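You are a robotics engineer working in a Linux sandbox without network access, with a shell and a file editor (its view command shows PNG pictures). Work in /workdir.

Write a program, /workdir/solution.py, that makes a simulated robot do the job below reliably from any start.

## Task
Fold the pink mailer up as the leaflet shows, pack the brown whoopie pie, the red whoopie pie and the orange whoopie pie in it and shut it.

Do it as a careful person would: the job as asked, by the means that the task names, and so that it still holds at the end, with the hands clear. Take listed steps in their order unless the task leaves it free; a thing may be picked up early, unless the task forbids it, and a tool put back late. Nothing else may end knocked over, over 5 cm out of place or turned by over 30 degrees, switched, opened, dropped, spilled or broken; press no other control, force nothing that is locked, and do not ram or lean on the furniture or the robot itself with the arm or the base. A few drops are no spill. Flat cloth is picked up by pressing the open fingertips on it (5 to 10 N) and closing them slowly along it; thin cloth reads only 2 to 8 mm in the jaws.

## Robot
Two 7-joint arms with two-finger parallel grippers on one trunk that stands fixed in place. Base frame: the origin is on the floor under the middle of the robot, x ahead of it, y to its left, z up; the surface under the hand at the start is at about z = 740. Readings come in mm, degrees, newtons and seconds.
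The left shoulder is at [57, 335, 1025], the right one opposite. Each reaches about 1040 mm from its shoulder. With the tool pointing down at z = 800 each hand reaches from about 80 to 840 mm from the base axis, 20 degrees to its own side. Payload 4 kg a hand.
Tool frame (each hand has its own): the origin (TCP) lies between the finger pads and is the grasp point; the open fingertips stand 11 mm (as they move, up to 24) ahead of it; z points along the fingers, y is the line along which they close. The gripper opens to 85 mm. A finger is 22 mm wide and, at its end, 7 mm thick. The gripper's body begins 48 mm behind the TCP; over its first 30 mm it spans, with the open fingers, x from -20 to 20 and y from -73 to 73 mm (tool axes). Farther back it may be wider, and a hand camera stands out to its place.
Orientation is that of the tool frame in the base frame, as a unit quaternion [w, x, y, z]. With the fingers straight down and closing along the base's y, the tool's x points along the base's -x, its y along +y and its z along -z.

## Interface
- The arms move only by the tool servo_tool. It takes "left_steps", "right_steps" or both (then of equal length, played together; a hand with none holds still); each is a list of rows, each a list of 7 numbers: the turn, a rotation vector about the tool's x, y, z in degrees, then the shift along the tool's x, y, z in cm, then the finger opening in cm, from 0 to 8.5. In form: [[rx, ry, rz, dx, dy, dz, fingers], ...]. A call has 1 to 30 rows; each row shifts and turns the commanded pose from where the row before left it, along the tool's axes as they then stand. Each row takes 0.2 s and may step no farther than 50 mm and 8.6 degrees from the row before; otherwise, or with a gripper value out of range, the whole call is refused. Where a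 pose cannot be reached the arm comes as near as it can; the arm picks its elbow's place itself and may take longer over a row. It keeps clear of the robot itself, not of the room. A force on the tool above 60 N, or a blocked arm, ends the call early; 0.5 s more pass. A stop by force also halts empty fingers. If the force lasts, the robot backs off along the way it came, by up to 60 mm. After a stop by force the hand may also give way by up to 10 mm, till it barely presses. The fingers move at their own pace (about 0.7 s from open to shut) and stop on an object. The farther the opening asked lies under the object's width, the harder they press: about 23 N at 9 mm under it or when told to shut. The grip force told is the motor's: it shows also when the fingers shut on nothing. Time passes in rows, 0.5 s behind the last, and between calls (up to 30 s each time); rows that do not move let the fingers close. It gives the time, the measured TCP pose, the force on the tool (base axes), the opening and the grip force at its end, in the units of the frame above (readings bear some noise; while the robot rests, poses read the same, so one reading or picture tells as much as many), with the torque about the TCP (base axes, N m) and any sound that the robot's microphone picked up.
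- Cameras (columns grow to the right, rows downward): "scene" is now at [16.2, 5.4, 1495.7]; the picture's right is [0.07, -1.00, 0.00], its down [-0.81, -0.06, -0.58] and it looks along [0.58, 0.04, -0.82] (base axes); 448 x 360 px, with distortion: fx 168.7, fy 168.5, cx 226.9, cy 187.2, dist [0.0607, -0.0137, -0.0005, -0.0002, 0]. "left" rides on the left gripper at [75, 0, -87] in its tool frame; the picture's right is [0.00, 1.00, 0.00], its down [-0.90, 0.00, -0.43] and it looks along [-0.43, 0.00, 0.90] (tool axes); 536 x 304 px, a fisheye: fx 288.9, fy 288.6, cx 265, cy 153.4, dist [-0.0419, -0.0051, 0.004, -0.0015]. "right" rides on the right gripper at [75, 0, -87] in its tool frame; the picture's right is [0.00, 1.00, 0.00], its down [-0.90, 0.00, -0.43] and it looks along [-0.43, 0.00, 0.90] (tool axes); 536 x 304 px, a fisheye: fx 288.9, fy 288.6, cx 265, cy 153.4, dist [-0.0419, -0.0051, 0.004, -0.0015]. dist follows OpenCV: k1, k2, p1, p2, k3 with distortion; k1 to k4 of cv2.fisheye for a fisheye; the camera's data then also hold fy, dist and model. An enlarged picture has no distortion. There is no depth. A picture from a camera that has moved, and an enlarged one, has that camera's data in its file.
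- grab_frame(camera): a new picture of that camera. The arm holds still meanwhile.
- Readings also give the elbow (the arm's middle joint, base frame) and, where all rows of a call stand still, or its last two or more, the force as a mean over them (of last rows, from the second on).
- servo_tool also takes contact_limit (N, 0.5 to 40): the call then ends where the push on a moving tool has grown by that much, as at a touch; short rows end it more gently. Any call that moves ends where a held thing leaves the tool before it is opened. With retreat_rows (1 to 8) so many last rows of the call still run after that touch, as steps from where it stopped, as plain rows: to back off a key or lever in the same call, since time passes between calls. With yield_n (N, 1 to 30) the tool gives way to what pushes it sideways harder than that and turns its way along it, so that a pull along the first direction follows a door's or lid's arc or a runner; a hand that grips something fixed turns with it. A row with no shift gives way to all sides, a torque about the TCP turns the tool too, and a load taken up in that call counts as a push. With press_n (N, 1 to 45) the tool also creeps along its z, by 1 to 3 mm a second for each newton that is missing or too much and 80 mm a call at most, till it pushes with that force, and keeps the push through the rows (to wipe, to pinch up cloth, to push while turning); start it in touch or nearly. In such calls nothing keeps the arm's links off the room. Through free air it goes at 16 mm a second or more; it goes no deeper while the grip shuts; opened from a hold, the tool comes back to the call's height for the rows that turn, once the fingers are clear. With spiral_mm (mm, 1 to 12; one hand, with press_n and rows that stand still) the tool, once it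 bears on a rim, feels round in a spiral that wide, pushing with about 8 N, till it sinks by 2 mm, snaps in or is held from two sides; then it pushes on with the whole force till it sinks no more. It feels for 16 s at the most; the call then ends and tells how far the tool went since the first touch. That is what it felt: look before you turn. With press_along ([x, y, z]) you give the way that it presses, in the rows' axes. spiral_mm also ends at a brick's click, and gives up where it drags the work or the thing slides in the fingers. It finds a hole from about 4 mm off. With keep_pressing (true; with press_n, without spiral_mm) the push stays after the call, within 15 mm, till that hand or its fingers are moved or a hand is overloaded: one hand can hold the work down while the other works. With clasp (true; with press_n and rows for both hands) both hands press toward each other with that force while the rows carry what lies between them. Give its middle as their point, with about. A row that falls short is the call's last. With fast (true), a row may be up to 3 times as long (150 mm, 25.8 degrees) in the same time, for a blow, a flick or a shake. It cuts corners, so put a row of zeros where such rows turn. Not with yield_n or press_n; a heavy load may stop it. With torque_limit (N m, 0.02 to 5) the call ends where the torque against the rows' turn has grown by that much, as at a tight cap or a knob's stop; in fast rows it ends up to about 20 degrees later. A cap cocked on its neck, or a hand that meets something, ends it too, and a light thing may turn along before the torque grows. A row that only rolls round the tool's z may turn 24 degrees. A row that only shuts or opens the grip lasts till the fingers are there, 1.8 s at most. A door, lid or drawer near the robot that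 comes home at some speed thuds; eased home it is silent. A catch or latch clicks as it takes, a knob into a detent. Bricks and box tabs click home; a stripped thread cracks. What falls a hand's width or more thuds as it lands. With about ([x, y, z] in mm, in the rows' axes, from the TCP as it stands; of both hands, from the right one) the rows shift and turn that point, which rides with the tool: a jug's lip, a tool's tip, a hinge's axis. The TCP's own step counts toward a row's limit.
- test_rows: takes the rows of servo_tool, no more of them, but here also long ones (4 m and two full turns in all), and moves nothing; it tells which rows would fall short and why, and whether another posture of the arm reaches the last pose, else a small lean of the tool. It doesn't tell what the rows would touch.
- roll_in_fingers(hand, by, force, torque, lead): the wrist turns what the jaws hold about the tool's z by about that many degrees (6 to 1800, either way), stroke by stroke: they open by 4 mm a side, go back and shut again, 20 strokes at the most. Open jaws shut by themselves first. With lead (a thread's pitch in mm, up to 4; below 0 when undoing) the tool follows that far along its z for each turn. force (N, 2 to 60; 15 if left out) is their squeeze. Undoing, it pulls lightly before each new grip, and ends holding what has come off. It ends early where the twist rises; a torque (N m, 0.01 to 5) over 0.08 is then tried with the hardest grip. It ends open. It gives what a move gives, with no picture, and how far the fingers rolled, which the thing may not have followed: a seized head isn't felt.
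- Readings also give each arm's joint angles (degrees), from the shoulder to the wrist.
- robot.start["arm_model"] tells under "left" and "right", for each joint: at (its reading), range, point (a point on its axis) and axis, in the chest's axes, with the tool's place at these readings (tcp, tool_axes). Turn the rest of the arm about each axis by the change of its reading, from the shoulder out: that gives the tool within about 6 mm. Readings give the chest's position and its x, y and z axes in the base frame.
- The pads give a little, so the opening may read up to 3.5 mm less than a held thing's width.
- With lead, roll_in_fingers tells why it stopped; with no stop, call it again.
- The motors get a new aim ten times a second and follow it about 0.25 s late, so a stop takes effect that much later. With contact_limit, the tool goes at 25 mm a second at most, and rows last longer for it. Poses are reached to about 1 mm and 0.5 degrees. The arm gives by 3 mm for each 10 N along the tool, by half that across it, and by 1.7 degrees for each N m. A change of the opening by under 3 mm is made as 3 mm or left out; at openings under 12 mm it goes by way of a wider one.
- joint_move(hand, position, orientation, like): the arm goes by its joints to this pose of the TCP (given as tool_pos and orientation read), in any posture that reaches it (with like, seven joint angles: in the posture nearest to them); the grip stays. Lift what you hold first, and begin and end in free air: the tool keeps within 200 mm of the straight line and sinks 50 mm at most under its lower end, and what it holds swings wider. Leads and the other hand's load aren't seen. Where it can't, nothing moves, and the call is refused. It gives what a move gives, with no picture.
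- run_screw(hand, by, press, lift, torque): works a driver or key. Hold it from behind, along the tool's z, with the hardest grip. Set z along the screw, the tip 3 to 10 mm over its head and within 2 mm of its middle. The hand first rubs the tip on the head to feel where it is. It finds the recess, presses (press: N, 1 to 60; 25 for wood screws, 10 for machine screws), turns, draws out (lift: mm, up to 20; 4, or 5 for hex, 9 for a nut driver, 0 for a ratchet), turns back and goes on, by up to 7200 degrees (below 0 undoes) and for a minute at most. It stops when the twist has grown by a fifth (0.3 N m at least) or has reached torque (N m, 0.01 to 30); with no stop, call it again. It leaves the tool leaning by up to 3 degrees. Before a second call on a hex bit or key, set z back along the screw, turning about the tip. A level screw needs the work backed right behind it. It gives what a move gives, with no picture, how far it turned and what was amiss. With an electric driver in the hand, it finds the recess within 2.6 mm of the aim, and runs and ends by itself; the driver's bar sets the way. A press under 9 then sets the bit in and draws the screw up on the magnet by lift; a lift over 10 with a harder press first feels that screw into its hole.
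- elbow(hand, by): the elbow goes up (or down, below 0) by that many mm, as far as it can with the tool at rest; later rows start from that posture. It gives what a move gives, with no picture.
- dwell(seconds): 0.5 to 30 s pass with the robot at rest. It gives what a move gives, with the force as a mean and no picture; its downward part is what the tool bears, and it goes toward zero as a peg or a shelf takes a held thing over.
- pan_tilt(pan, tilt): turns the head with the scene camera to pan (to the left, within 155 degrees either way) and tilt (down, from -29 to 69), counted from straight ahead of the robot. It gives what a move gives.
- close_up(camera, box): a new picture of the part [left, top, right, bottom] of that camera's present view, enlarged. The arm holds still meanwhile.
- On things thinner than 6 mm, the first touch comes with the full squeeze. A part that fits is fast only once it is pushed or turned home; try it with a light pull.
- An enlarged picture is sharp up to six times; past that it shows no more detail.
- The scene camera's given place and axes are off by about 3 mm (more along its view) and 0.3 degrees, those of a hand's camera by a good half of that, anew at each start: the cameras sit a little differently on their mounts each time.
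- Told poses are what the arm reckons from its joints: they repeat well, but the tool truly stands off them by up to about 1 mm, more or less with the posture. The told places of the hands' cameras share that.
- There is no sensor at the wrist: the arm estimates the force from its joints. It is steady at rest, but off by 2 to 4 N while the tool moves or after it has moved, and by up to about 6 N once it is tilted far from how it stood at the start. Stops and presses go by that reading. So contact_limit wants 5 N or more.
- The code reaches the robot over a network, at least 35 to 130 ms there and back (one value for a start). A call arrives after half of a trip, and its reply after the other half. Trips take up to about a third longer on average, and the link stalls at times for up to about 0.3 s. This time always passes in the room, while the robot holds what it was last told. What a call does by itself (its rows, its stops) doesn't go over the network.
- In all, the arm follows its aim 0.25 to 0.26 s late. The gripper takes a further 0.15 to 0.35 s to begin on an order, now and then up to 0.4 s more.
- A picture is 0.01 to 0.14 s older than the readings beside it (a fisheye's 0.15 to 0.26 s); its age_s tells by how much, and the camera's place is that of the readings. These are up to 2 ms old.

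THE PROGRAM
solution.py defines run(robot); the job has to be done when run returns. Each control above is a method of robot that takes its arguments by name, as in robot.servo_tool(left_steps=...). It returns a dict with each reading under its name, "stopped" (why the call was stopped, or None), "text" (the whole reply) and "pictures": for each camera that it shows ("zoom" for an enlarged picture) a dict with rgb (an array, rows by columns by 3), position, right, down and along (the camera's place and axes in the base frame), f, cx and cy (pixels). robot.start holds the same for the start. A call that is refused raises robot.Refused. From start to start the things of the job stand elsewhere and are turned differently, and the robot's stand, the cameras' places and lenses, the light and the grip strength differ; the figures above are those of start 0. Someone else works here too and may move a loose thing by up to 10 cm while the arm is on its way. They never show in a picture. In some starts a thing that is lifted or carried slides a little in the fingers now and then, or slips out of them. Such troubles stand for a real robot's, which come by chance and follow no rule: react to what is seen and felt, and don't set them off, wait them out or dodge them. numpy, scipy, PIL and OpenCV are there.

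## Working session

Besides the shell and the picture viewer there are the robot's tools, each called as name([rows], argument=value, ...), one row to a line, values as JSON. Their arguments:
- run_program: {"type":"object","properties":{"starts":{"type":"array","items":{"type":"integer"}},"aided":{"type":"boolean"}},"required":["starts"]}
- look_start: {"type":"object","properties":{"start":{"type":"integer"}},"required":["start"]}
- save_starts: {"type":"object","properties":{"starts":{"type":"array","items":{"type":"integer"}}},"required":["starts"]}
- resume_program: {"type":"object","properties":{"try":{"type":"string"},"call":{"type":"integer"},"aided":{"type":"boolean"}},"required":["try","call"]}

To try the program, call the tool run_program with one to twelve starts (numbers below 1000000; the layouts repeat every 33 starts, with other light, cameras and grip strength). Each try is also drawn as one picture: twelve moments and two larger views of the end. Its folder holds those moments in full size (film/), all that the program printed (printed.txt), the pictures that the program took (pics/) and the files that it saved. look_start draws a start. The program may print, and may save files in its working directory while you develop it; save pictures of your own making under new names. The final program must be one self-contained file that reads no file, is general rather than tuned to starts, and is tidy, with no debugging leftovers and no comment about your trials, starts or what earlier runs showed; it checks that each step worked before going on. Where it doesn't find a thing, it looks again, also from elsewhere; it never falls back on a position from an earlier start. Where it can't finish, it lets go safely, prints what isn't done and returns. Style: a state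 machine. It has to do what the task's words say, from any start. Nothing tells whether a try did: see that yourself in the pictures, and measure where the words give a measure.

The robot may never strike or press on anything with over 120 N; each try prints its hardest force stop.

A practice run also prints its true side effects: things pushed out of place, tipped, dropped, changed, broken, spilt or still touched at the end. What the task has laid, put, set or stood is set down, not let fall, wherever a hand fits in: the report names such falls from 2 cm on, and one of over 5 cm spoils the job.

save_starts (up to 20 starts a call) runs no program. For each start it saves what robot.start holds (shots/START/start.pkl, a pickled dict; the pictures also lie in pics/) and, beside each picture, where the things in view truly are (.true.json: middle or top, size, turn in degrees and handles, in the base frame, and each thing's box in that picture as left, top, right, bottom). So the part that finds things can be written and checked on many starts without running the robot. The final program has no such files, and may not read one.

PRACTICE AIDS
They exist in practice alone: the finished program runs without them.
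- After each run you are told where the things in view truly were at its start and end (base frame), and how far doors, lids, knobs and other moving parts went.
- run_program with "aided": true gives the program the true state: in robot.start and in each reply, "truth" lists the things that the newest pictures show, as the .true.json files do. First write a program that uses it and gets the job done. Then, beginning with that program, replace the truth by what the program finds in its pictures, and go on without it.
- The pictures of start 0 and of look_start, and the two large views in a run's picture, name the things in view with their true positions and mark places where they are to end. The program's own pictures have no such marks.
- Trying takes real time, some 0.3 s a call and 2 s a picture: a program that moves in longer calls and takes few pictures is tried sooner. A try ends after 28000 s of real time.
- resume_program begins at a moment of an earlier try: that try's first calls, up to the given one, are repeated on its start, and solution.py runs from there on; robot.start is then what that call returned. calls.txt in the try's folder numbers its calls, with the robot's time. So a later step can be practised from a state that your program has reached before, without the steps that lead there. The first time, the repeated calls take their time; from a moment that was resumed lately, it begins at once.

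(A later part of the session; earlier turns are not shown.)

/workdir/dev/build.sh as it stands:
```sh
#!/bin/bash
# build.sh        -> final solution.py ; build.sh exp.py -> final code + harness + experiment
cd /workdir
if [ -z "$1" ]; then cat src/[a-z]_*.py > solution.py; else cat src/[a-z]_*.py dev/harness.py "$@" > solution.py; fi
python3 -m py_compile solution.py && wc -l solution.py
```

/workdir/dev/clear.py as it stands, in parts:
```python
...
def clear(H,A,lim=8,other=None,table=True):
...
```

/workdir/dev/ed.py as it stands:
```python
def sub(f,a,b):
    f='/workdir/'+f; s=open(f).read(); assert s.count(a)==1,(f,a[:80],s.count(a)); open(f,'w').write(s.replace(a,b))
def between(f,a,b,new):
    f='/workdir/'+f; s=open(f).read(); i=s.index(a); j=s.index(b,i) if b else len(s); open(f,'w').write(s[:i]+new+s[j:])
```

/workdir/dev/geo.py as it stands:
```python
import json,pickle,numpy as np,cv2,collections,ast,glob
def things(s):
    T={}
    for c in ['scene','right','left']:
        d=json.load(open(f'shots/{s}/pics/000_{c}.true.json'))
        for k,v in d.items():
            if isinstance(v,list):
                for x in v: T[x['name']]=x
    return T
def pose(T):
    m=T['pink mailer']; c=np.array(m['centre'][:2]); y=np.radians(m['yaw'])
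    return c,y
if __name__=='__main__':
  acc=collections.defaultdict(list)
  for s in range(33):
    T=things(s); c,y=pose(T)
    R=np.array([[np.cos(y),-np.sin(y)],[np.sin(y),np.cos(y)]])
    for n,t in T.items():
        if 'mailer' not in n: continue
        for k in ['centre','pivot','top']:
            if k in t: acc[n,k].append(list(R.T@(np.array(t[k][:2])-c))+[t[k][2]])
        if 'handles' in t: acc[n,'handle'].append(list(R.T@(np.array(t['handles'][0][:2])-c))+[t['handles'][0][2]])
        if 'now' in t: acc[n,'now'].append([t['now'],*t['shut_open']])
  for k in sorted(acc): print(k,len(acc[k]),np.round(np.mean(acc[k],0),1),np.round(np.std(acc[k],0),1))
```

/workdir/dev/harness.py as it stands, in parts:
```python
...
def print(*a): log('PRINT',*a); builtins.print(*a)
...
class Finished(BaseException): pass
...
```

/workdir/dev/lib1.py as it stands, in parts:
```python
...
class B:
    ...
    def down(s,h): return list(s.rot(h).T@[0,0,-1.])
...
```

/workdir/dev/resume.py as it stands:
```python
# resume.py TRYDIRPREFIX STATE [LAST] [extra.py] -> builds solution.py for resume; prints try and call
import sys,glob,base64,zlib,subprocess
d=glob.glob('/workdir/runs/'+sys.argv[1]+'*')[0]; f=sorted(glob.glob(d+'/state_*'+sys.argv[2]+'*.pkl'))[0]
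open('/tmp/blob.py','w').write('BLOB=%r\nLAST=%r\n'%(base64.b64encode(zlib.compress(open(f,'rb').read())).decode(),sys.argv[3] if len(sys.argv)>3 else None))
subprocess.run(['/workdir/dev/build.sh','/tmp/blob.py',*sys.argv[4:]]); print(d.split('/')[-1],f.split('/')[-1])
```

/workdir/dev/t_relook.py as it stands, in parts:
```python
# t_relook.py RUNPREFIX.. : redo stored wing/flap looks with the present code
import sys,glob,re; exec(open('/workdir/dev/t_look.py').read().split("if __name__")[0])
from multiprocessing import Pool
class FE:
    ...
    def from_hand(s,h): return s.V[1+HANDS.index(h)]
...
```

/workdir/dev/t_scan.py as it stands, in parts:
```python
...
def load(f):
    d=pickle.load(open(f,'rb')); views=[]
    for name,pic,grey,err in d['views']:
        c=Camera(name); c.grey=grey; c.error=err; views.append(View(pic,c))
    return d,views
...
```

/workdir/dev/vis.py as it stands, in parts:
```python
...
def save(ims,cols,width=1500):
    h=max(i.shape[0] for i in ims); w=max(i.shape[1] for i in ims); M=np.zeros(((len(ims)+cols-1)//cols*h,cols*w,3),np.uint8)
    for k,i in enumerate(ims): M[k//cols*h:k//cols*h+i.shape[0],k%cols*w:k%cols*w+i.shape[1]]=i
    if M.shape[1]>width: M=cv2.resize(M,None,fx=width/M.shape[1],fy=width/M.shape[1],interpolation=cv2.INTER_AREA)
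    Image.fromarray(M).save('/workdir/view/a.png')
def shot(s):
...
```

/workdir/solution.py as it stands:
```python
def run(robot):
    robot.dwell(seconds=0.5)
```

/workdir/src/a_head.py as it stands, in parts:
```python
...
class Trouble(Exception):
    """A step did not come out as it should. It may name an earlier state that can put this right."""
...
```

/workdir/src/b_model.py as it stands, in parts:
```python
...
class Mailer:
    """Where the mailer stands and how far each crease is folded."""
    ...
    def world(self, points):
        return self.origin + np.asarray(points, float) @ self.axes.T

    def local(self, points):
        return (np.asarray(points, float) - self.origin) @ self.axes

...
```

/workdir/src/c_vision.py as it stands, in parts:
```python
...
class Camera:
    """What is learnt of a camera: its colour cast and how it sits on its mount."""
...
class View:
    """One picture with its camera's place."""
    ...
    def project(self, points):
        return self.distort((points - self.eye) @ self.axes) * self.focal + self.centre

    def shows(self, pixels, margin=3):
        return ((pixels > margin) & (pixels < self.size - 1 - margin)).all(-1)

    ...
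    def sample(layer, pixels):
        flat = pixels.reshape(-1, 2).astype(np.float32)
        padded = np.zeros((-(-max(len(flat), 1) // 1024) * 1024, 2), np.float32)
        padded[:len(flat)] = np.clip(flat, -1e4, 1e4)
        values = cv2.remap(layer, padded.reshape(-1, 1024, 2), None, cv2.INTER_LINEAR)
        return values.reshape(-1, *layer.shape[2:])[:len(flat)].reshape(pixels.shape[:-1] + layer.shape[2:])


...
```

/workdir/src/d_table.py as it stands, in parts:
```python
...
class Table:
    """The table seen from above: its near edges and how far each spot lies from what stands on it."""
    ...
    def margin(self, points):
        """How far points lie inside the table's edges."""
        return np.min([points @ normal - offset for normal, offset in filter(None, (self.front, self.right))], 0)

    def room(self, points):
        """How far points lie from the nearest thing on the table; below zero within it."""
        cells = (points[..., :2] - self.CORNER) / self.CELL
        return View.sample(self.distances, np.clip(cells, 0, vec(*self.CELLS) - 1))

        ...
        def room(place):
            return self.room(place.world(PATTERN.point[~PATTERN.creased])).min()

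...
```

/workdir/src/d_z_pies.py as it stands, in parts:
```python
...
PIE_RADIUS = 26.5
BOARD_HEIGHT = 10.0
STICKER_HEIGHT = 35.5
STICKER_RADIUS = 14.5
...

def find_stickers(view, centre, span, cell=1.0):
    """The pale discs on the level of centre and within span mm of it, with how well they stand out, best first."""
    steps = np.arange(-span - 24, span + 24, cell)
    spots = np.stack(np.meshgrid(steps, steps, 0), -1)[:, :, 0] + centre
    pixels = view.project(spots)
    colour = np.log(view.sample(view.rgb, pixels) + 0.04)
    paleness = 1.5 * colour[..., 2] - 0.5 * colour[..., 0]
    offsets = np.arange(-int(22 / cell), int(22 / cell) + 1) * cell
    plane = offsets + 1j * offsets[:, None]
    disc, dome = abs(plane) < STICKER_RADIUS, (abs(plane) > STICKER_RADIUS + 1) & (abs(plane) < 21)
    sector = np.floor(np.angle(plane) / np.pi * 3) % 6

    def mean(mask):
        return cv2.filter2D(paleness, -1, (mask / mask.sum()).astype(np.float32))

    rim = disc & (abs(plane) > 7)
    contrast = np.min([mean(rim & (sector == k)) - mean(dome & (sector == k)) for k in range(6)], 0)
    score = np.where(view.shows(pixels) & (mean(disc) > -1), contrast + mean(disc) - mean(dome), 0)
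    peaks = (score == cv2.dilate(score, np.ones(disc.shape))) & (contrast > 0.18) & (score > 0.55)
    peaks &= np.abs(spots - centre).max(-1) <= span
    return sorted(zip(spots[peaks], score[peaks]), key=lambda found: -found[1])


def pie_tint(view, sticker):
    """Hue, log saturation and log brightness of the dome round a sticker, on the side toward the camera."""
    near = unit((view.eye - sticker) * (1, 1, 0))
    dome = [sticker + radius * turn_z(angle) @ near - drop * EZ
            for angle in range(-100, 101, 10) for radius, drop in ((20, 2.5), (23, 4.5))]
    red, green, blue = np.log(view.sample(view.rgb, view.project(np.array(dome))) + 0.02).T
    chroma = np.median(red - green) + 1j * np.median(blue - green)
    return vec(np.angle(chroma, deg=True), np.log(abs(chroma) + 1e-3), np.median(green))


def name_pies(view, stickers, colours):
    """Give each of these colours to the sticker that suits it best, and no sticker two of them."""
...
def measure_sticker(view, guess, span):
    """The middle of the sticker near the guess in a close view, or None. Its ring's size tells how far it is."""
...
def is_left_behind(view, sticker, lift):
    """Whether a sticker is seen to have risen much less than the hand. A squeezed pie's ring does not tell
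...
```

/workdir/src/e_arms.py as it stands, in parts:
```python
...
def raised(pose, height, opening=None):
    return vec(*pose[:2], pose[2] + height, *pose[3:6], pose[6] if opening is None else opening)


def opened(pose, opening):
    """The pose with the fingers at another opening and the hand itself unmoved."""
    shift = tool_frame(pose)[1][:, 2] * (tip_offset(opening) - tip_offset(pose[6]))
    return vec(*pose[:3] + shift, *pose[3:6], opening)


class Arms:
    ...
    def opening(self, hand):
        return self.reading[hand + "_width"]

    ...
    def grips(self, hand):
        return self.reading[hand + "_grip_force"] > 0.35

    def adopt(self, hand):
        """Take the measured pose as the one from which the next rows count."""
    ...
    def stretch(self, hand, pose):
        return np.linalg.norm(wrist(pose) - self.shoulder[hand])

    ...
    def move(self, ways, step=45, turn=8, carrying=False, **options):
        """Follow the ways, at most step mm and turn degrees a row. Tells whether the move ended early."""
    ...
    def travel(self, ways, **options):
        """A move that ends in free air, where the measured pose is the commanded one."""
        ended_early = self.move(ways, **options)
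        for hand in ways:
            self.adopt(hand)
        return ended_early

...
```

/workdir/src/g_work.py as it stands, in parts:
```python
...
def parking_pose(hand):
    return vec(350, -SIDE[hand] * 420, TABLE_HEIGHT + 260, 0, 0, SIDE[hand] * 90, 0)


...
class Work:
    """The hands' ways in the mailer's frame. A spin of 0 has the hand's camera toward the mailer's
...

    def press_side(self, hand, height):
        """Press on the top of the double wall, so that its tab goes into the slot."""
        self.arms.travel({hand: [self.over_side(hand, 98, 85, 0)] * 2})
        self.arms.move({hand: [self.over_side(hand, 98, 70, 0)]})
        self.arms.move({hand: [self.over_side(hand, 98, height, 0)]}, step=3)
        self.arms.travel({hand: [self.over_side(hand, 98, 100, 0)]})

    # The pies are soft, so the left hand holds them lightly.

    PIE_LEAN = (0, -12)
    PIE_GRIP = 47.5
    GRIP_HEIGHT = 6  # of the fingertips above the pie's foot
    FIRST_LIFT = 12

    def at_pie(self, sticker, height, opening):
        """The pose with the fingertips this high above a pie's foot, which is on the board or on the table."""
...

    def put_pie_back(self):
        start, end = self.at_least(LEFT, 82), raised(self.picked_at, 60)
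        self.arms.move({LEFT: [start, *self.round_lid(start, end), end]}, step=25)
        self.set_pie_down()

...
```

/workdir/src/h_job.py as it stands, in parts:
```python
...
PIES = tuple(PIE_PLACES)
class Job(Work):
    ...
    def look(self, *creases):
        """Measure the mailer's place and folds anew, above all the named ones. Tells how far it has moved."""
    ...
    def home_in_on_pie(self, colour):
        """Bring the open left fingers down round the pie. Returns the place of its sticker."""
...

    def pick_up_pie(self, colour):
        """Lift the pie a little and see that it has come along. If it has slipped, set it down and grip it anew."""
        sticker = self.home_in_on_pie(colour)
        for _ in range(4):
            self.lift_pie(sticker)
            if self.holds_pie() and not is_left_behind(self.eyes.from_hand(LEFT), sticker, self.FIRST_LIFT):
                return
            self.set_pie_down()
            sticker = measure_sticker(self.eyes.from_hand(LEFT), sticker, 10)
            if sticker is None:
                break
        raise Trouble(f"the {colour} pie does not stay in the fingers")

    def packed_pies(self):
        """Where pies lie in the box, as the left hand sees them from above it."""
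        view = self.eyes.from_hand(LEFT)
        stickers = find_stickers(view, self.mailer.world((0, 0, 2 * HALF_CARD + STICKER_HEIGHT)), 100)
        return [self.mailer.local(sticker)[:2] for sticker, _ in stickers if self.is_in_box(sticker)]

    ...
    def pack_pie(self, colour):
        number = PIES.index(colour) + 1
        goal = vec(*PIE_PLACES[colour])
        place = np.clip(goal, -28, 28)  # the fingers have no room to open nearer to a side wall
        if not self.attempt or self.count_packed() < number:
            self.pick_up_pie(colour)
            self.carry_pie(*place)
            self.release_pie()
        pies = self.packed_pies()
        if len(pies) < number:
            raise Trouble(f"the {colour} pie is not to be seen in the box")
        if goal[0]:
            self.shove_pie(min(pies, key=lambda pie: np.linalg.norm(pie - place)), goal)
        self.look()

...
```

resume_program(try="095_start147", call=368)

```text
start 147: the program ran to its end; ended at 605 s after 1 calls; force stops 0; side effects: pie velvet was dropped, not set down; red whoopie pie was let fall 5 cm into its place; picture: runs/097_start147/film.png
truly, at the start (base frame, mm): pink mailer middle [647.0, -191.0, 742.0], turned 163.0 degrees; brown whoopie pie middle [713.0, 123.0, 766.0], turned 123.0 degrees; pink mailer inside top [646.0, -195.0, 743.0], turned 163.0 degrees; red whoopie pie middle [651.0, 181.0, 766.0], turned 137.0 degrees; orange whoopie pie middle [590.0, 238.0, 766.0], turned 151.0 degrees; pink mailer right outer wall middle [520.0, -153.0, 742.0], turned to -0.1 degrees (shut 90.0, open 0.0); pink mailer right wall top middle [489.0, -144.0, 742.0], turned to -0.0 degrees (shut 90.0, open 0.0); pink mailer right back ear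 middle [508.0, -232.0, 742.0], turned to -0.0 degrees (shut 90.0, open 0.0); pink mailer right inner wall middle [459.0, -135.0, 742.0], turned to 0.0 degrees (shut 90.0, open 0.0); pink mailer right front ear middle [553.0, -80.0, 742.0], turned to -0.0 degrees (shut 90.0, open 0.0); pink mailer right lid wing middle [493.0, -312.0, 742.0], turned to -0.0 degrees (shut 90.0, open 0.0); pink mailer back wall middle [624.0, -268.0, 742.0], turned to -0.1 degrees (shut 90.0, open 0.0); serving board middle [651.0, 181.0, 745.0], turned 137.0 degrees; pink mailer front wall middle [670.0, -114.0, 742.0], turned to -0.0 degrees (shut 90.0, open 0.0); pink mailer lid middle [602.0, -344.0, 742.0], turned to -0.0 degrees (shut 90.0, open 0.0); pink mailer tuck flap middle [581.0, -416.0, 741.0], turned to 0.0 degrees (shut 90.0, open 0.0)
truly, at the end (base frame, mm): pink mailer middle [508.0, -175.0, 741.0], turned -91.0 degrees; brown whoopie pie middle [531.0, -117.0, 759.0], turned 124.0 degrees; pink mailer inside top [512.0, -175.0, 743.0], turned -91.0 degrees; red whoopie pie middle [597.0, 75.0, 756.0], turned -164.0 degrees; orange whoopie pie middle [590.0, 238.0, 766.0], turned 151.0 degrees; pink mailer right wall top middle [507.0, -275.0, 799.0], turned to 92.1 degrees (shut 90.0, open 0.0); pink mailer right lid wing middle [577.0, -289.0, 846.0], turned to 1.1 degrees (shut 90.0, open 0.0); pink mailer right front ear middle [478.0, -274.0, 769.0], turned to 89.4 degrees (shut 90.0, open 0.0); pink mailer right outer wall middle [507.0, -278.0, 771.0], turned to 89.5 degrees (shut 90.0, open 0.0); pink mailer right inner wall middle [507.0, -271.0, 771.0], turned to 87.2 degrees (shut 90.0, open 0.0); pink mailer right back ear middle [536.0, -275.0, 769.0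], turned to 89.4 degrees (shut 90.0, open 0.0); pink mailer front wall middle [456.0, -174.0, 770.0], turned to 89.3 degrees (shut 90.0, open 0.0); pink mailer tuck flap middle [606.0, -176.0, 916.0], turned to 0.9 degrees (shut 90.0, open 0.0); pink mailer lid middle [579.0, -175.0, 846.0], turned to -20.9 degrees (shut 90.0, open 0.0); pink mailer back wall middle [560.0, -175.0, 771.0], turned to 89.2 degrees (shut 90.0, open 0.0); berry cream round middle [670.0, 428.0, 750.0], turned 90.0 degrees
truly, parts that move: pink mailer right outer wall turns from 90 (shut) to 0 (open) degrees: -0.1 at the start, -0.1 to 90.4 on the way, 89.5 at the end; pink mailer right wall top turns from 90 (shut) to 0 (open) degrees: -0 at the start, -0 to 99.1 on the way, 92.1 at the end; pink mailer right back ear turns from 90 (shut) to 0 (open) degrees: -0 at the start, -73.4 to 146.2 on the way, 89.4 at the end; pink mailer right inner wall turns from 90 (shut) to 0 (open) degrees: 0 at the start, 0 to 109.2 on the way, 87.2 at the end; pink mailer right front ear turns from 90 (shut) to 0 (open) degrees: -0 at the start, -65.9 to 148.6 on the way, 89.4 at the end; pink mailer right lid wing turns from 90 (shut) to 0 (open) degrees: -0 at the start, -0 to 1.5 on the way, 1.1 at the end; pink mailer back wall turns from 90 (shut) to 0 (open) degrees: -0.1 at the start, -0.2 to 159.5 on the way, 89.2 at the end; pink mailer front wall turns from 90 (shut) to 0 (open) degrees: -0 at the start, -2.5 to 157.2 on the way, 89.3 at the end
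```

```bash
cd /workdir; cat dev/ed.py; sed -n 1,75p src/a_head.py; grep -n "def \|^class " src/b_model.py
```

```text
def sub(f,a,b):
    f='/workdir/'+f; s=open(f).read(); assert s.count(a)==1,(f,a[:80],s.count(a)); open(f,'w').write(s.replace(a,b))
def between(f,a,b,new):
    f='/workdir/'+f; s=open(f).read(); i=s.index(a); j=s.index(b,i) if b else len(s); open(f,'w').write(s[:i]+new+s[j:])
"""Fold the pink mailer, pack the three whoopie pies in it and shut it.

The program is a state machine (see STATES). In most states one hand holds the mailer, the cameras
measure it, the other hand folds a part of it, and the cameras check what came of that.

Units are mm, degrees, newtons and seconds. The mailer's frame has its origin on the table under the
middle of the floor panel, X to its right, Y toward the lid and Z up.
"""
from collections import Counter, namedtuple
from contextlib import suppress

import cv2
import numpy as np
from scipy.optimize import linear_sum_assignment
from scipy.spatial.transform import Rotation

LEFT, RIGHT = "left", "right"
HANDS = (LEFT, RIGHT)
SIDE = {LEFT: -1, RIGHT: 1}
OTHER = {LEFT: RIGHT, RIGHT: LEFT}
TABLE_HEIGHT = 740.0


class Trouble(Exception):
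    """A step did not come out as it should. It may name an earlier state that can put this right."""

    def __init__(self, reason, back_to=None):
        super().__init__(reason)
        self.back_to = back_to


def vec(*values):
    return np.array(values, float)


def sin(degrees):
    return np.sin(np.radians(degrees))


def cos(degrees):
    return np.cos(np.radians(degrees))


def unit(v):
    return v / (np.linalg.norm(v, axis=-1, keepdims=True) + 1e-12)


def wrap(degrees):
    return (degrees + 180) % 360 - 180


def rotation(vector):
    """Matrix of a rotation vector given in degrees."""
    return cv2.Rodrigues(np.radians(np.asarray(vector, float)))[0]


def turn_z(degrees):
    return rotation((0, 0, degrees))


EX, EY, EZ = np.eye(3)
10:def arc_points(centre, radius, angles):
14:def die_line():
41:class Pattern:
47:    def __init__(self):
64:    def border(self, k):
78:    def lineage(self, name):
83:    def covers(self, k, points):
91:def side_folds(hand, outer):
97:class Mailer:
100:    def __init__(self, x, y, yaw, z, folds=None):
104:    def moved(self, x, y, yaw):
107:    def changed(self, steps):
114:    def folded(self, crease, angle):
122:    def shifted(self, x, y):
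127:    def origin(self):
131:    def axes(self):
134:    def world(self, points):
137:    def local(self, points):
140:    def frames(self):
149:    def place(self, panels, points):
154:    def first_hit(self, eye, targets, skip=None):
```

```bash
cd /workdir; python3 - <<'E'
import sys; sys.path.insert(0,'dev')
from ed import *
between('src/g_work.py','    # The pies are soft, so','    def put_pie_back','''    # The pies are soft, so the left hand holds them lightly. It carries them low, in case they slip.

    PIE_LEAN = (0, -12)
    PIE_GRIP = 47.5
    GRIP_HEIGHT = 6  # of the fingertips above the pie's foot
    FIRST_LIFT = 12
    CARRY_HEIGHT = 18  # of the pie's foot

    def at_pie(self, sticker, height, opening):
        """The pose with the fingertips this high above a pie's foot, but above the board's edge in any case."""
        level = TABLE_HEIGHT + max(foot_of(sticker) + height, BOARD_HEIGHT + 3)
        pose = vec(*sticker[:2], level, -12, 0, -180, opening)
        while self.arms.stretch(LEFT, pose) > LONGEST_ARM and pose[3] > -32:
            pose[3] -= 1
        return pose

    def in_box(self, x, y, z, opening):
        return self.pose(LEFT, (x, y, z), self.PIE_LEAN, 0, opening)

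    def round_lid(self, start, end):
        """Corners of a way between the pies' side of the table and the box that keeps off the open lid."""
        def corner(pose):
            x, y, z = self.mailer.local(pose[:3])
            return vec(*self.mailer.world((min(x, -245) if y > 0 else -190, y, z)), *pose[3:])

        return [corner(start), corner(end)]

    def hindrance(self, points, pies):
        """How much a low hand is hemmed in at points: above all by the box, its lid and the other pies."""
        x, y, _ = np.moveaxis(self.mailer.local(points), -1, 0)
        gaps = [np.maximum(abs(x) - 160, abs(y) - 108), np.maximum(abs(x) - 220, abs(y - 75) - 60)]
        gaps += [np.linalg.norm((points - pie)[..., :2], axis=-1) - 78 for pie in pies]
        return np.maximum(0, 55 - self.table.room(points)) + 20 * np.maximum(0, -np.min(gaps, 0))

    def low_way(self, sticker, pies):
        """The corners of a way over the table from a pie's place to the box's left side."""
        def cost(starts, ends):
            points = np.linspace(starts, ends, 16)
            risk = self.hindrance(points, pies) + 20 * np.maximum(0, 50 - self.table.margin(points))
            return (25 + risk).mean(0) * np.linalg.norm(ends - starts, axis=-1)

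        ends = np.array([(*sticker[:2], self.mailer.z), self.mailer.world((-180, -5, 0))])
        xs, ys, _ = np.linspace(ends.min(0) - 100, ends.max(0) + 100, 17).T
        spots = np.stack(np.meshgrid(xs, ys, self.mailer.z), -1).reshape(-1, 3)
        costs = cost(ends[0], spots)[:, None] + cost(spots[:, None], spots) + cost(spots, ends[1])
        return [*spots[list(np.unravel_index(costs.argmin(), costs.shape))], ends[1]]

    def holds_pie(self):
        return self.arms.grips(LEFT) and abs(self.arms.opening(LEFT) - self.PIE_GRIP) < 3

    def surround_pie(self, sticker):
        """Bring the open fingers to where the hand can stand still while they close on the pie."""
        self.picked_at = self.at_pie(sticker, self.GRIP_HEIGHT, self.PIE_GRIP)
        self.arms.move({LEFT: [opened(self.picked_at, 70)]}, step=12)

    def lift_pie(self, sticker):
        self.surround_pie(sticker)
        self.arms.move({LEFT: [self.picked_at] * 2})
        self.arms.move({LEFT: [raised(self.picked_at, self.FIRST_LIFT)]}, step=6)

    def set_pie_down(self):
        """Stand the pie where it was picked, and open the fingers round it."""
        self.arms.move({LEFT: [self.picked_at] + [opened(self.picked_at, 70)] * 4}, step=7)

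    def carry_pie(self, sticker, corners, x, y):
        """Take the pie along the corners and over the wall, and stand it on the box's floor."""
        held_at = self.picked_at[2] - TABLE_HEIGHT - foot_of(sticker)

        def foot_at(x, y, z):
            return self.in_box(x, y, z + held_at, self.PIE_GRIP)

        way = [foot_at(*self.mailer.local(corner)[:2], self.CARRY_HEIGHT) for corner in corners]
        legs = ((way + [foot_at(-145, -5, 76), foot_at(x, y - 15, 76), foot_at(x, y, 46)], 25),
                ([foot_at(x, y, 2 * HALF_CARD + 2)], 7))
        for way, step in legs:
            if not self.holds_pie() or self.arms.move({LEFT: way}, step=step, carrying=True):
                raise Trouble("the pie is not in the fingers")

''')
sub('src/d_z_pies.py','''def find_stickers(''','''def foot_of(sticker):
    """How high above the table a pie stands: it is on the board or on the table itself."""
    foot = sticker[2] - STICKER_HEIGHT - TABLE_HEIGHT
    return max(foot, BOARD_HEIGHT) if foot > 3 else 0


def find_stickers(''')
between('src/h_job.py','    def pick_up_pie','    def packed_pies','''    def pick_up_pie(self, colour, sticker):
        """Lift the pie a little and see that it has come along. If it has slipped, set it down and grip it anew.
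        Returns where its sticker was at the grip that held."""
        for _ in range(4):
            self.lift_pie(sticker)
            if self.holds_pie() and not is_left_behind(self.eyes.from_hand(LEFT), sticker, self.FIRST_LIFT):
                return sticker
            self.set_pie_down()
            sticker = measure_sticker(self.eyes.from_hand(LEFT), sticker, 10)
            if sticker is None:
                break
        raise Trouble(f"the {colour} pie does not stay in the fingers")

''')
sub('src/h_job.py','''            self.pick_up_pie(colour)
            self.carry_pie(*place)
''','''            sticker = self.home_in_on_pie(colour)
            corners = self.low_way(sticker, self.stickers.values())
            self.carry_pie(self.pick_up_pie(colour, sticker), corners, *place)
''')
E
dev/build.sh; cat > dev/t_way.py <<'E'
import glob,pickle,numpy as np,sys,cv2,os,time
sys.path[:0]=['/workdir/dev','/workdir']; os.chdir('/workdir')
from geo import things
exec(''.join(open(f).read() for f in sorted(glob.glob('src/[a-z]_*.py'))))
D={}
for f in sorted(glob.glob('runs/0[6-9]*/state_*pack_the_brown*.pkl')):
    s=int(f.split('start')[1].split('/')[0])
    try: D[s%33]=pickle.load(open(f,'rb'))
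    except Exception: pass
tiles=[]
for s in range(33):
    d=D[s]; W=Work.__new__(Work); W.mailer=Mailer(**d['mailer']); W.table=Table.__new__(Table); vars(W.table).update(d['table']); W.table.distances=W.table.distances.astype(np.float32)
    im=np.where(W.table.distances[...,None]<=4,(150,150,150),(240,240,240)).astype(np.uint8)
    def px(p): return tuple(int(v) for v in (np.array(p[:2])-(200,-600))/4)
    T=things(s); P=[np.array(T[c+' whoopie pie']['centre'])+(0,0,19.5) for c in PIES]; out=[]
    for k,col in enumerate(((20,50,100),(0,0,255),(0,150,255))):
        t0=time.process_time(); way=[P[k]]+W.low_way(P[k],P[k+1:]); dt=time.process_time()-t0
        cv2.circle(im,px(P[k]),7,col,-1)
        for a,b in zip(way,way[1:]): cv2.line(im,px(a),px(b),col,1)
        pts=np.vstack([np.linspace(a,b,50) for a,b in zip(way,way[1:])]); L=W.mailer.local(pts)
        out.append('%3.0f/%3.0f/%3.0f'%(min([np.linalg.norm((pts-p)[:,:2],axis=1).min() for p in P[k+1:]]+[999]),np.maximum(abs(L[:,0])-220,abs(L[:,1]-75)-60).min(),sum(np.linalg.norm((a-b)[:2]) for a,b in zip(way,way[1:]))))
    print(s,*out,'%.2f'%dt,end=' | ' if s%3<2 else '\n')
    m=d['mailer']; cv2.rectangle(im,px((m['x']-52,m['y']-104)),px((m['x']+52,m['y']+104)),(180,120,255),-1)
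    cv2.line(im,px((m['x']+70,m['y']-141)),px((m['x']+70,m['y']+141)),(180,60,255),3)
    im=np.ascontiguousarray(np.rot90(im[60:,40:])[:,::-1]); cv2.putText(im,str(s),(3,175),0,.5,(0,0,0)); tiles.append(cv2.copyMakeBorder(im,1,1,1,1,0))
tiles+= [tiles[0]*0]*2
cv2.imwrite('view/a.png',np.vstack([np.hstack(tiles[r*7:r*7+7]) for r in range(5)]))
E
python3 dev/t_way.py
```

```text
1900 solution.py
0  84/  8/239  84/  2/264 999/ -2/331 0.08 | 1  79/  5/338  83/  2/283 999/  4/233 0.08 | 2  81/ 20/509  80/ 20/389 999/ 20/ 98 0.08
3  84/ -0/253  84/ -1/302 999/  7/389 0.08 | 4  83/ 20/227  82/  1/195 999/ -1/214 0.08 | 5  77/ 20/451  82/ 20/366 999/  5/104 0.08
6  79/ 20/415  83/ 20/339 999/  1/154 0.08 | 7  83/ 20/161  84/ 16/162 999/ -2/210 0.08 | 8  83/  1/164  84/ -2/213 999/  1/323 0.08
9  83/ -0/276  84/  0/231 999/ 14/244 0.08 | 10  84/ 19/102  84/  1/137 999/ -2/227 0.08 | 11  84/ 20/166  84/ 20/403 999/ 20/474 0.08
12  83/ -0/141  84/ -1/250 999/ -5/334 0.08 | 13  83/ -1/453  81/  6/362 999/ -1/286 0.08 | 14  84/ -1/180  84/  4/263 999/ -0/334 0.08
15  84/  1/264  83/  2/233 999/ 10/253 0.08 | 16  84/  4/230  85/ -0/283 999/  1/363 0.08 | 17  83/ -1/181  83/ 14/180 999/ 20/236 0.08
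18  81/ -1/431  78/  6/352 999/  5/246 0.08 | 19  84/ 19/179  83/  6/196 999/ -2/243 0.08 | 20  77/-11/332  80/  1/242 999/ -1/208 0.08
21  84/ 10/316  84/  0/341 999/ -1/409 0.08 | 22  83/ -0/403  82/ -2/317 999/ 20/217 0.08 | 23  80/ 12/361  79/  9/270 999/  0/183 0.08
24  80/  3/329  81/  2/240 999/ 13/169 0.08 | 25  83/ 20/161  84/  0/182 999/  5/259 0.08 | 26  85/  0/140  84/ 20/337 999/ 20/404 0.08
27  80/  2/253  82/  2/212 999/ 11/221 0.08 | 28  84/ -1/222  84/  6/274 999/ 16/354 0.08 | 29  76/ 20/533  81/ 20/477 999/ 20/159 0.08
30  84/  3/171  84/  0/209 999/  1/269 0.08 | 31  81/  5/294  85/  1/260 999/ 11/211 0.08 | 32  81/ 15/481  78/ 20/382 999/  1/173 0.08
```

View /workdir/view/a.png

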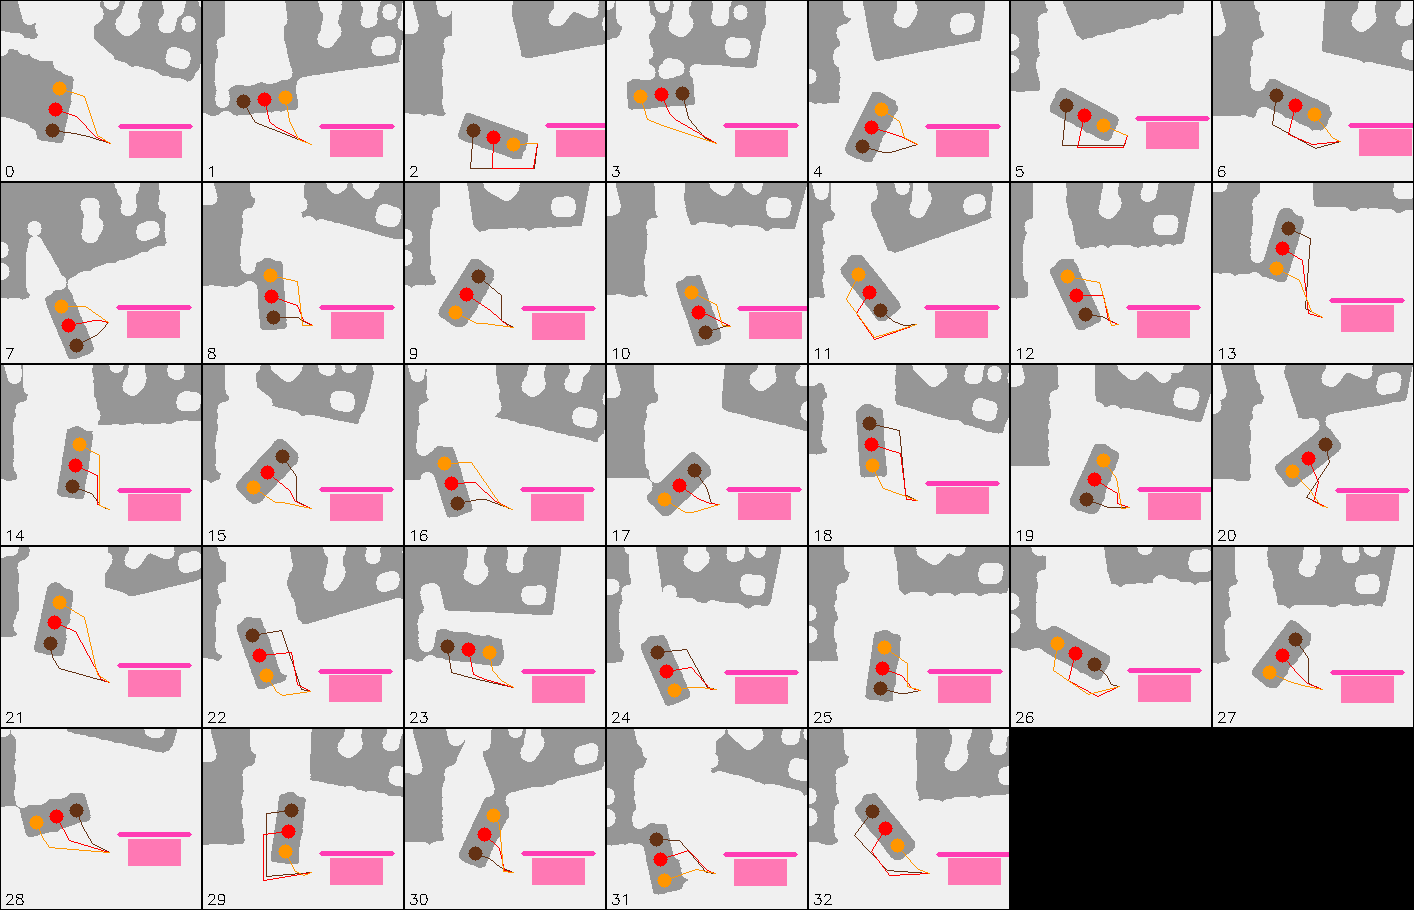

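```bash
cd /workdir; cat > dev/x10.py <<'E'
def pack_pie(self,colour):
    a=self.arms
    for h in HANDS: a.aim[h]=parking_pose(h); a.adopt(h)
    self.stickers.clear(); self.look()
    out=[]
    for p in ((600,100,220),(700,150,220),(520,50,220),(610,75,120),(597,75,60)):
        a.travel({LEFT:[self.at_pie(vec(p[0],p[1],775.5),p[2],70)]})
        v=self.eyes.from_hand(LEFT); out.append((v.picture,v.camera.grey,v.camera.error))
    pickle.dump(out,open('views.pkl','wb'))
    raise Finished()
for c in PIES: STATES['pack the %s pie'%c]=State(pack_pie,(c,))
E
python3 dev/resume.py 096_start147 pack_the_red "red" dev/x10.py
```

```text
2012 solution.py
096_start147 state_333_pack_the_red_pie.pkl
```

resume_program(try="095_start147", call=368)

```text
start 147: the program ran to its end; ended at 614 s after 13 calls; force stops 0; side effects: pie velvet was dropped, not set down; red whoopie pie was let fall 5 cm into its place; picture: runs/098_start147/film.png
truly, at the start (base frame, mm): pink mailer middle [647.0, -191.0, 742.0], turned 163.0 degrees; brown whoopie pie middle [713.0, 123.0, 766.0], turned 123.0 degrees; pink mailer inside top [646.0, -195.0, 743.0], turned 163.0 degrees; red whoopie pie middle [651.0, 181.0, 766.0], turned 137.0 degrees; orange whoopie pie middle [590.0, 238.0, 766.0], turned 151.0 degrees; pink mailer right outer wall middle [520.0, -153.0, 742.0], turned to -0.1 degrees (shut 90.0, open 0.0); pink mailer right wall top middle [489.0, -144.0, 742.0], turned to -0.0 degrees (shut 90.0, open 0.0); pink mailer right back ear middle [508.0, -232.0, 742.0], turned to -0.0 degrees (shut 90.0, open 0.0); pink mailer right inner wall middle [459.0, -135.0, 742.0], turned to 0.0 degrees (shut 90.0, open 0.0); pink mailer right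 front ear middle [553.0, -80.0, 742.0], turned to -0.0 degrees (shut 90.0, open 0.0); pink mailer right lid wing middle [493.0, -312.0, 742.0], turned to -0.0 degrees (shut 90.0, open 0.0); pink mailer back wall middle [624.0, -268.0, 742.0], turned to -0.1 degrees (shut 90.0, open 0.0); serving board middle [651.0, 181.0, 745.0], turned 137.0 degrees; pink mailer front wall middle [670.0, -114.0, 742.0], turned to -0.0 degrees (shut 90.0, open 0.0); pink mailer lid middle [602.0, -344.0, 742.0], turned to -0.0 degrees (shut 90.0, open 0.0); pink mailer tuck flap middle [581.0, -416.0, 741.0], turned to 0.0 degrees (shut 90.0, open 0.0)
truly, at the end (base frame, mm): pink mailer middle [508.0, -175.0, 741.0], turned -91.0 degrees; brown whoopie pie middle [531.0, -117.0, 759.0], turned 124.0 degrees; pink mailer inside top [512.0, -175.0, 743.0], turned -91.0 degrees; red whoopie pie middle [597.0, 75.0, 756.0], turned -164.0 degrees; orange whoopie pie middle [590.0, 238.0, 766.0], turned 151.0 degrees; serving board middle [651.0, 181.0, 745.0], turned 137.0 degrees; pink mailer left lid wing middle [580.0, -62.0, 846.0], turned to 1.0 degrees (shut 90.0, open 0.0); pink mailer left back ear middle [539.0, -75.0, 769.0], turned to 89.4 degrees (shut 90.0, open 0.0); pink mailer left wall top middle [509.0, -74.0, 800.0], turned to 85.8 degrees (shut 90.0, open 0.0); pink mailer left outer wall middle [509.0, -71.0, 771.0], turned to 89.5 degrees (shut 90.0, open 0.0); pink mailer left inner wall middle [509.0, -78.0, 772.0], turned to 93.4 degrees (shut 90.0, open 0.0); pink mailer left front ear middle [480.0, -74.0, 769.0], turned to 89.4 degrees (shut 90.0, open 0.0); pink mailer lid middle [579.0, -175.0, 846.0], turned to -20.9 degrees (shut 90.0, open 0.0);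 pink mailer back wall middle [560.0, -175.0, 771.0], turned to 89.2 degrees (shut 90.0, open 0.0); pink mailer tuck flap middle [606.0, -176.0, 916.0], turned to 0.9 degrees (shut 90.0, open 0.0); pink mailer front wall middle [456.0, -174.0, 770.0], turned to 89.3 degrees (shut 90.0, open 0.0)
truly, parts that move: pink mailer right outer wall turns from 90 (shut) to 0 (open) degrees: -0.1 at the start, -0.1 to 89.5 on the way, 89.5 at the end; pink mailer right wall top turns from 90 (shut) to 0 (open) degrees: -0 at the start, -0 to 92.1 on the way, 92.1 at the end; pink mailer right back ear turns from 90 (shut) to 0 (open) degrees: -0 at the start, -0 to -0 on the way, -0 at the end; pink mailer right inner wall turns from 90 (shut) to 0 (open) degrees: 0 at the start, 0 to 87.2 on the way, 87.2 at the end; pink mailer right front ear turns from 90 (shut) to 0 (open) degrees: -0 at the start, -0 to 89.4 on the way, 89.4 at the end; pink mailer right lid wing turns from 90 (shut) to 0 (open) degrees: -0 at the start, -0 to 1.1 on the way, 1.1 at the end; pink mailer back wall turns from 90 (shut) to 0 (open) degrees: -0.1 at the start, -0.1 to 89.2 on the way, 89.2 at the end; pink mailer front wall turns from 90 (shut) to 0 (open) degrees: -0 at the start, -0 to 89.3 on the way, 89.3 at the end
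```

```bash
cd /workdir; cat runs/098*/log.txt; python3 - <<'E'
import pickle,glob,numpy as np,cv2
V=pickle.load(open(glob.glob('runs/098*/views.pkl')[0],'rb'))
ims=[v[0]['rgb'][...,::-1] for v in V]+[V[0][0]['rgb']*0]
cv2.imwrite('view/a.png',np.vstack([np.hstack(ims[:3]),np.hstack(ims[3:])]))
E
```

```text
333 t604 == pack the red pie
   336 t604 look 510 -175 -90.2 mv 2  
```

View /workdir/view/a.png

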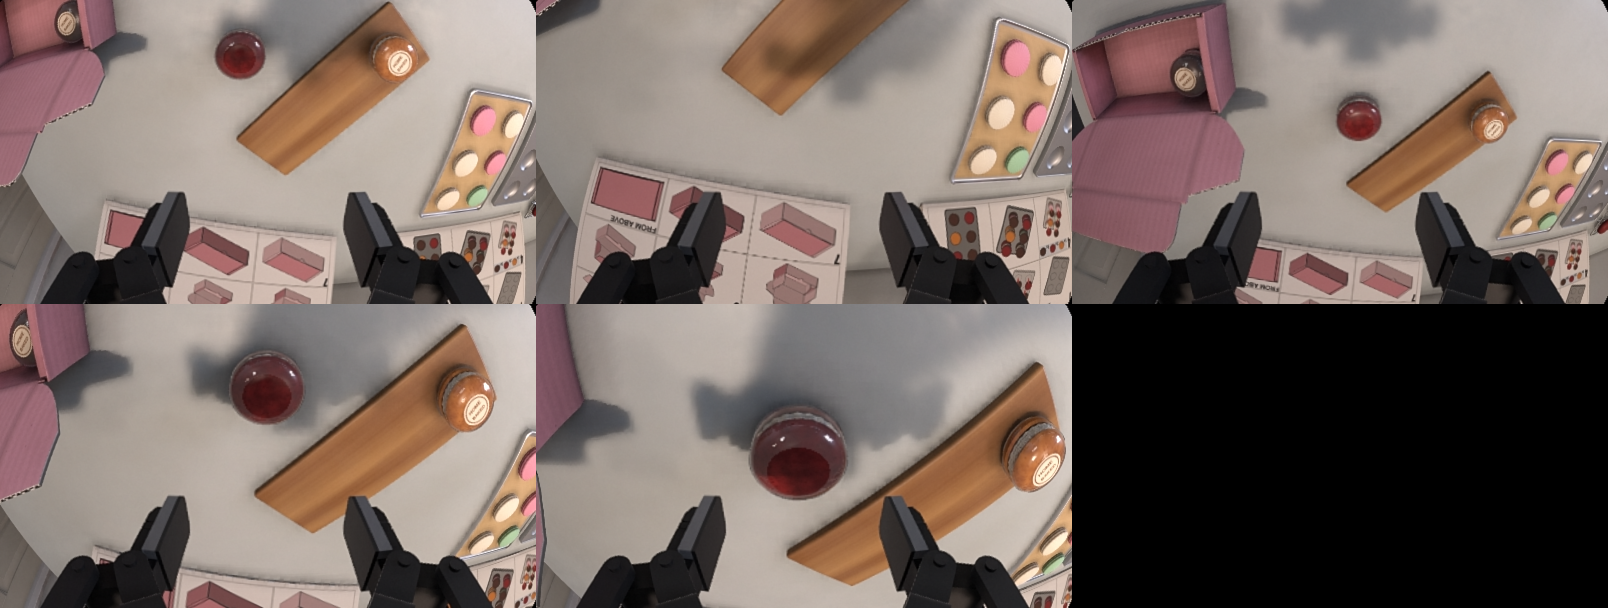

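```bash
cd /workdir; cat > /tmp/t.py <<'E'
import glob,pickle,numpy as np,sys,cv2,os,json
os.chdir('/workdir')
exec(''.join(open(f).read() for f in sorted(glob.glob('src/[a-z]_*.py'))))
np.set_printoptions(precision=2,suppress=True,linewidth=200)
d=pickle.load(open(glob.glob('runs/096_start147/state_*pack_the_red*')[0],'rb'))
print(d['extra']['board'])
cam=Camera('scene'); cam.grey,cam.error=d['cams']['scene']
T=Table.__new__(Table); vars(T).update(d['table']); T.distances=T.distances.astype(np.float32)
for n,span in (('499',140),('500',220),('501',400)):
    j=json.load(open(f'runs/095_start147/pics/{n}_zoom.json')); 
    p={k:(np.array(v) if isinstance(v,list) else v) for k,v in j.items()}; p['rgb']=cv2.imread(f'runs/095_start147/pics/{n}_zoom.png')[...,::-1]
    v=View(p,cam); st=find_stickers(v,d['extra']['board'],span,1.5)
    print(span,[(s[:2].round(),round(float(k),2),round(float(T.room(s[None])[0]))) for s,k in st][:14]); print('  ',name_pies(v,st,PIES[1:]))
E
python3 /tmp/t.py
```

```text
[647.  181.5 785.5]
140 [(array([585., 238.]), 1.57, -46)]
   {'orange': array([585. , 238. , 785.5])}
220 [(array([586., 238.]), 1.56, -47)]
   {'orange': array([586. , 237.5, 785.5])}
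400 [(array([586., 236.]), 1.63, -48), (array([ 523., -116.]), 1.34, 245), (array([978., 581.]), 1.14, -81), (array([937., 574.]), 0.75, -60)]
   {'orange': array([586. , 236. , 785.5]), 'red': array([977.5, 581. , 785.5])}
```

```bash
cd /workdir; python3 - <<'E'
import sys; sys.path.insert(0,'dev')
from ed import *
between('src/d_z_pies.py','def find_stickers(','def pie_tint','''class TopView:
    """A picture's log colours on the level of centre, on a grid that reaches beyond span mm from it."""

    BORDER = 32

    def __init__(self, view, centre, span, cell):
        steps = np.arange(-span - self.BORDER, span + self.BORDER, cell)
        self.spots = np.stack(np.meshgrid(steps, steps, 0), -1)[:, :, 0] + centre
        pixels = view.project(self.spots)
        self.colour = np.log(view.sample(view.rgb, pixels) + 0.04)
        self.searched = view.shows(pixels) & (np.abs(self.spots - centre).max(-1) <= span)
        self.cell = cell

    def sectors(self, layer, inner, outer):
        """A layer's means over the six sectors of a ring round each spot."""
        offsets = np.arange(-int(outer / self.cell), int(outer / self.cell) + 1) * self.cell
        plane = offsets + 1j * offsets[:, None]
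        ring, sector = (inner <= abs(plane)) & (abs(plane) < outer), np.floor(np.angle(plane) / np.pi * 3) % 6
        masks = [ring & (sector == k) for k in range(6)]
        return np.array([cv2.filter2D(layer, -1, (mask / mask.sum()).astype(np.float32)) for mask in masks])

    def peaks(self, score, plausible):
        """The plausible spots at which the score peaks, each with its score, best first."""
        peaks = (score == cv2.dilate(score, np.ones((int(44 / self.cell) | 1,) * 2))) & plausible & self.searched
        return sorted(zip(self.spots[peaks], score[peaks]), key=lambda found: -found[1])


def find_stickers(view, centre, span, cell=1.0):
    """The pale discs on the level of centre and within span mm of it, with how well they stand out."""
    top = TopView(view, centre, span, cell)
    paleness = 1.5 * top.colour[..., 2] - 0.5 * top.colour[..., 0]
    disc, rim, dome = (top.sectors(paleness, *ring) for ring in ((0, STICKER_RADIUS), (7, STICKER_RADIUS), (15.5, 21)))
    contrast = (rim - dome).min(0)
    score = np.where(disc.mean(0) > -1, contrast + (disc - dome).mean(0), 0)
    return top.peaks(score, (contrast > 0.18) & (score > 0.55))


def find_outlines(view, centre, span):
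    """The same for pies seen from nearly above, by their round outline: where their stickers would be."""
    drop = (STICKER_HEIGHT - PIE_MIDDLE) * EZ
    top = TopView(view, centre - drop, span, 1.5)
    inside, outside = (top.sectors(top.colour, PIE_RADIUS + gap, PIE_RADIUS + gap + 4) for gap in (-5.5, 1.5))
    contrast = np.linalg.norm(inside - outside, axis=-1)
    score = 2 * (contrast.min(0) + contrast.mean(0))
    return [(spot + drop, strength) for spot, strength in top.peaks(score, contrast.min(0) > 0.15)]


''')
sub('src/d_z_pies.py','BOARD_HEIGHT = 10.0\n','PIE_MIDDLE = 16.5\nBOARD_HEIGHT = 10.0\n')
E
cat > /tmp/t2.py <<'E'
import glob,pickle,numpy as np,sys,cv2,os,json,time
os.chdir('/workdir')
exec(''.join(open(f).read() for f in sorted(glob.glob('src/[a-z]_*.py'))))
np.set_printoptions(precision=1,suppress=True,linewidth=200)
V=pickle.load(open(glob.glob('runs/098*/views.pkl')[0],'rb'))
for p,g,e in V:
    cam=Camera('left'); cam.grey,cam.error=g,e; v=View(p,cam); t0=time.time()
    st=find_outlines(v,vec(600,100,780.5),220); dt=time.time()-t0
    print([(s[:2],round(float(k),2)) for s,k in st][:8],'%.2f'%dt); print('  ',name_pies(v,st,PIES[1:]), [(s[:2],round(float(k),2)) for s,k in find_stickers(v,vec(600,100,780.5),220,1.5)])
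E
python3 /tmp/t2.py; python3 /tmp/t.py
```

```text
[(array([540. , -87.5]), 3.59), (array([597.,  73.]), 3.53), (array([588., 253.]), 1.41)] 0.24
   {'red': array([597. ,  73. , 780.5]), 'orange': array([588. , 253. , 780.5])} [(array([591. , 236.5]), 1.71), (array([ 531., -116.]), 1.02)]
[(array([660., 136.]), 2.43)] 0.21
   {'orange': array([660. , 136. , 780.5])} []
[(array([597. ,  74.5]), 3.49), (array([588., 250.]), 1.48), (array([552. , 221.5]), 1.26)] 0.21
   {'red': array([597. ,  74.5, 780.5]), 'orange': array([588. , 250. , 780.5])} [(array([589.5, 236.5]), 1.47), (array([ 529.5, -116. ]), 1.17)]
[(array([595.5,  73. ]), 2.82), (array([538.5, -83. ]), 2.69), (array([781.5, 193. ]), 1.88), (array([801. , -51.5]), 1.87), (array([819. , 209.5]), 1.86), (array([583.5, 221.5]), 1.43), (array([588., 253.]), 1.34)] 0.20
   {'red': array([595.5,  73. , 780.5]), 'orange': array([583.5, 221.5, 780.5])} [(array([588. , 236.5]), 1.46)]
[(array([598.5,  74.5]), 3.35), (array([667.5,  -3.5]), 2.01), (array([690. , 164.5]), 1.7)] 0.20
   {'red': array([598.5,  74.5, 780.5])} [(array([555. , 236.5]), 1.3), (array([591. , 239.5]), 1.05)]
[647.  181.5 785.5]
140 [(array([586., 236.]), 1.55, -48)]
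   {'orange': array([586. , 236. , 785.5])}
220 [(array([586., 237.]), 1.64, -47)]
   {'orange': array([585.5, 237. , 785.5])}
400 [(array([586., 237.]), 1.65, -47), (array([ 524., -117.]), 1.33, 245), (array([938., 574.]), 0.72, -60)]
   {'orange': array([585.5, 237. , 785.5])}
```

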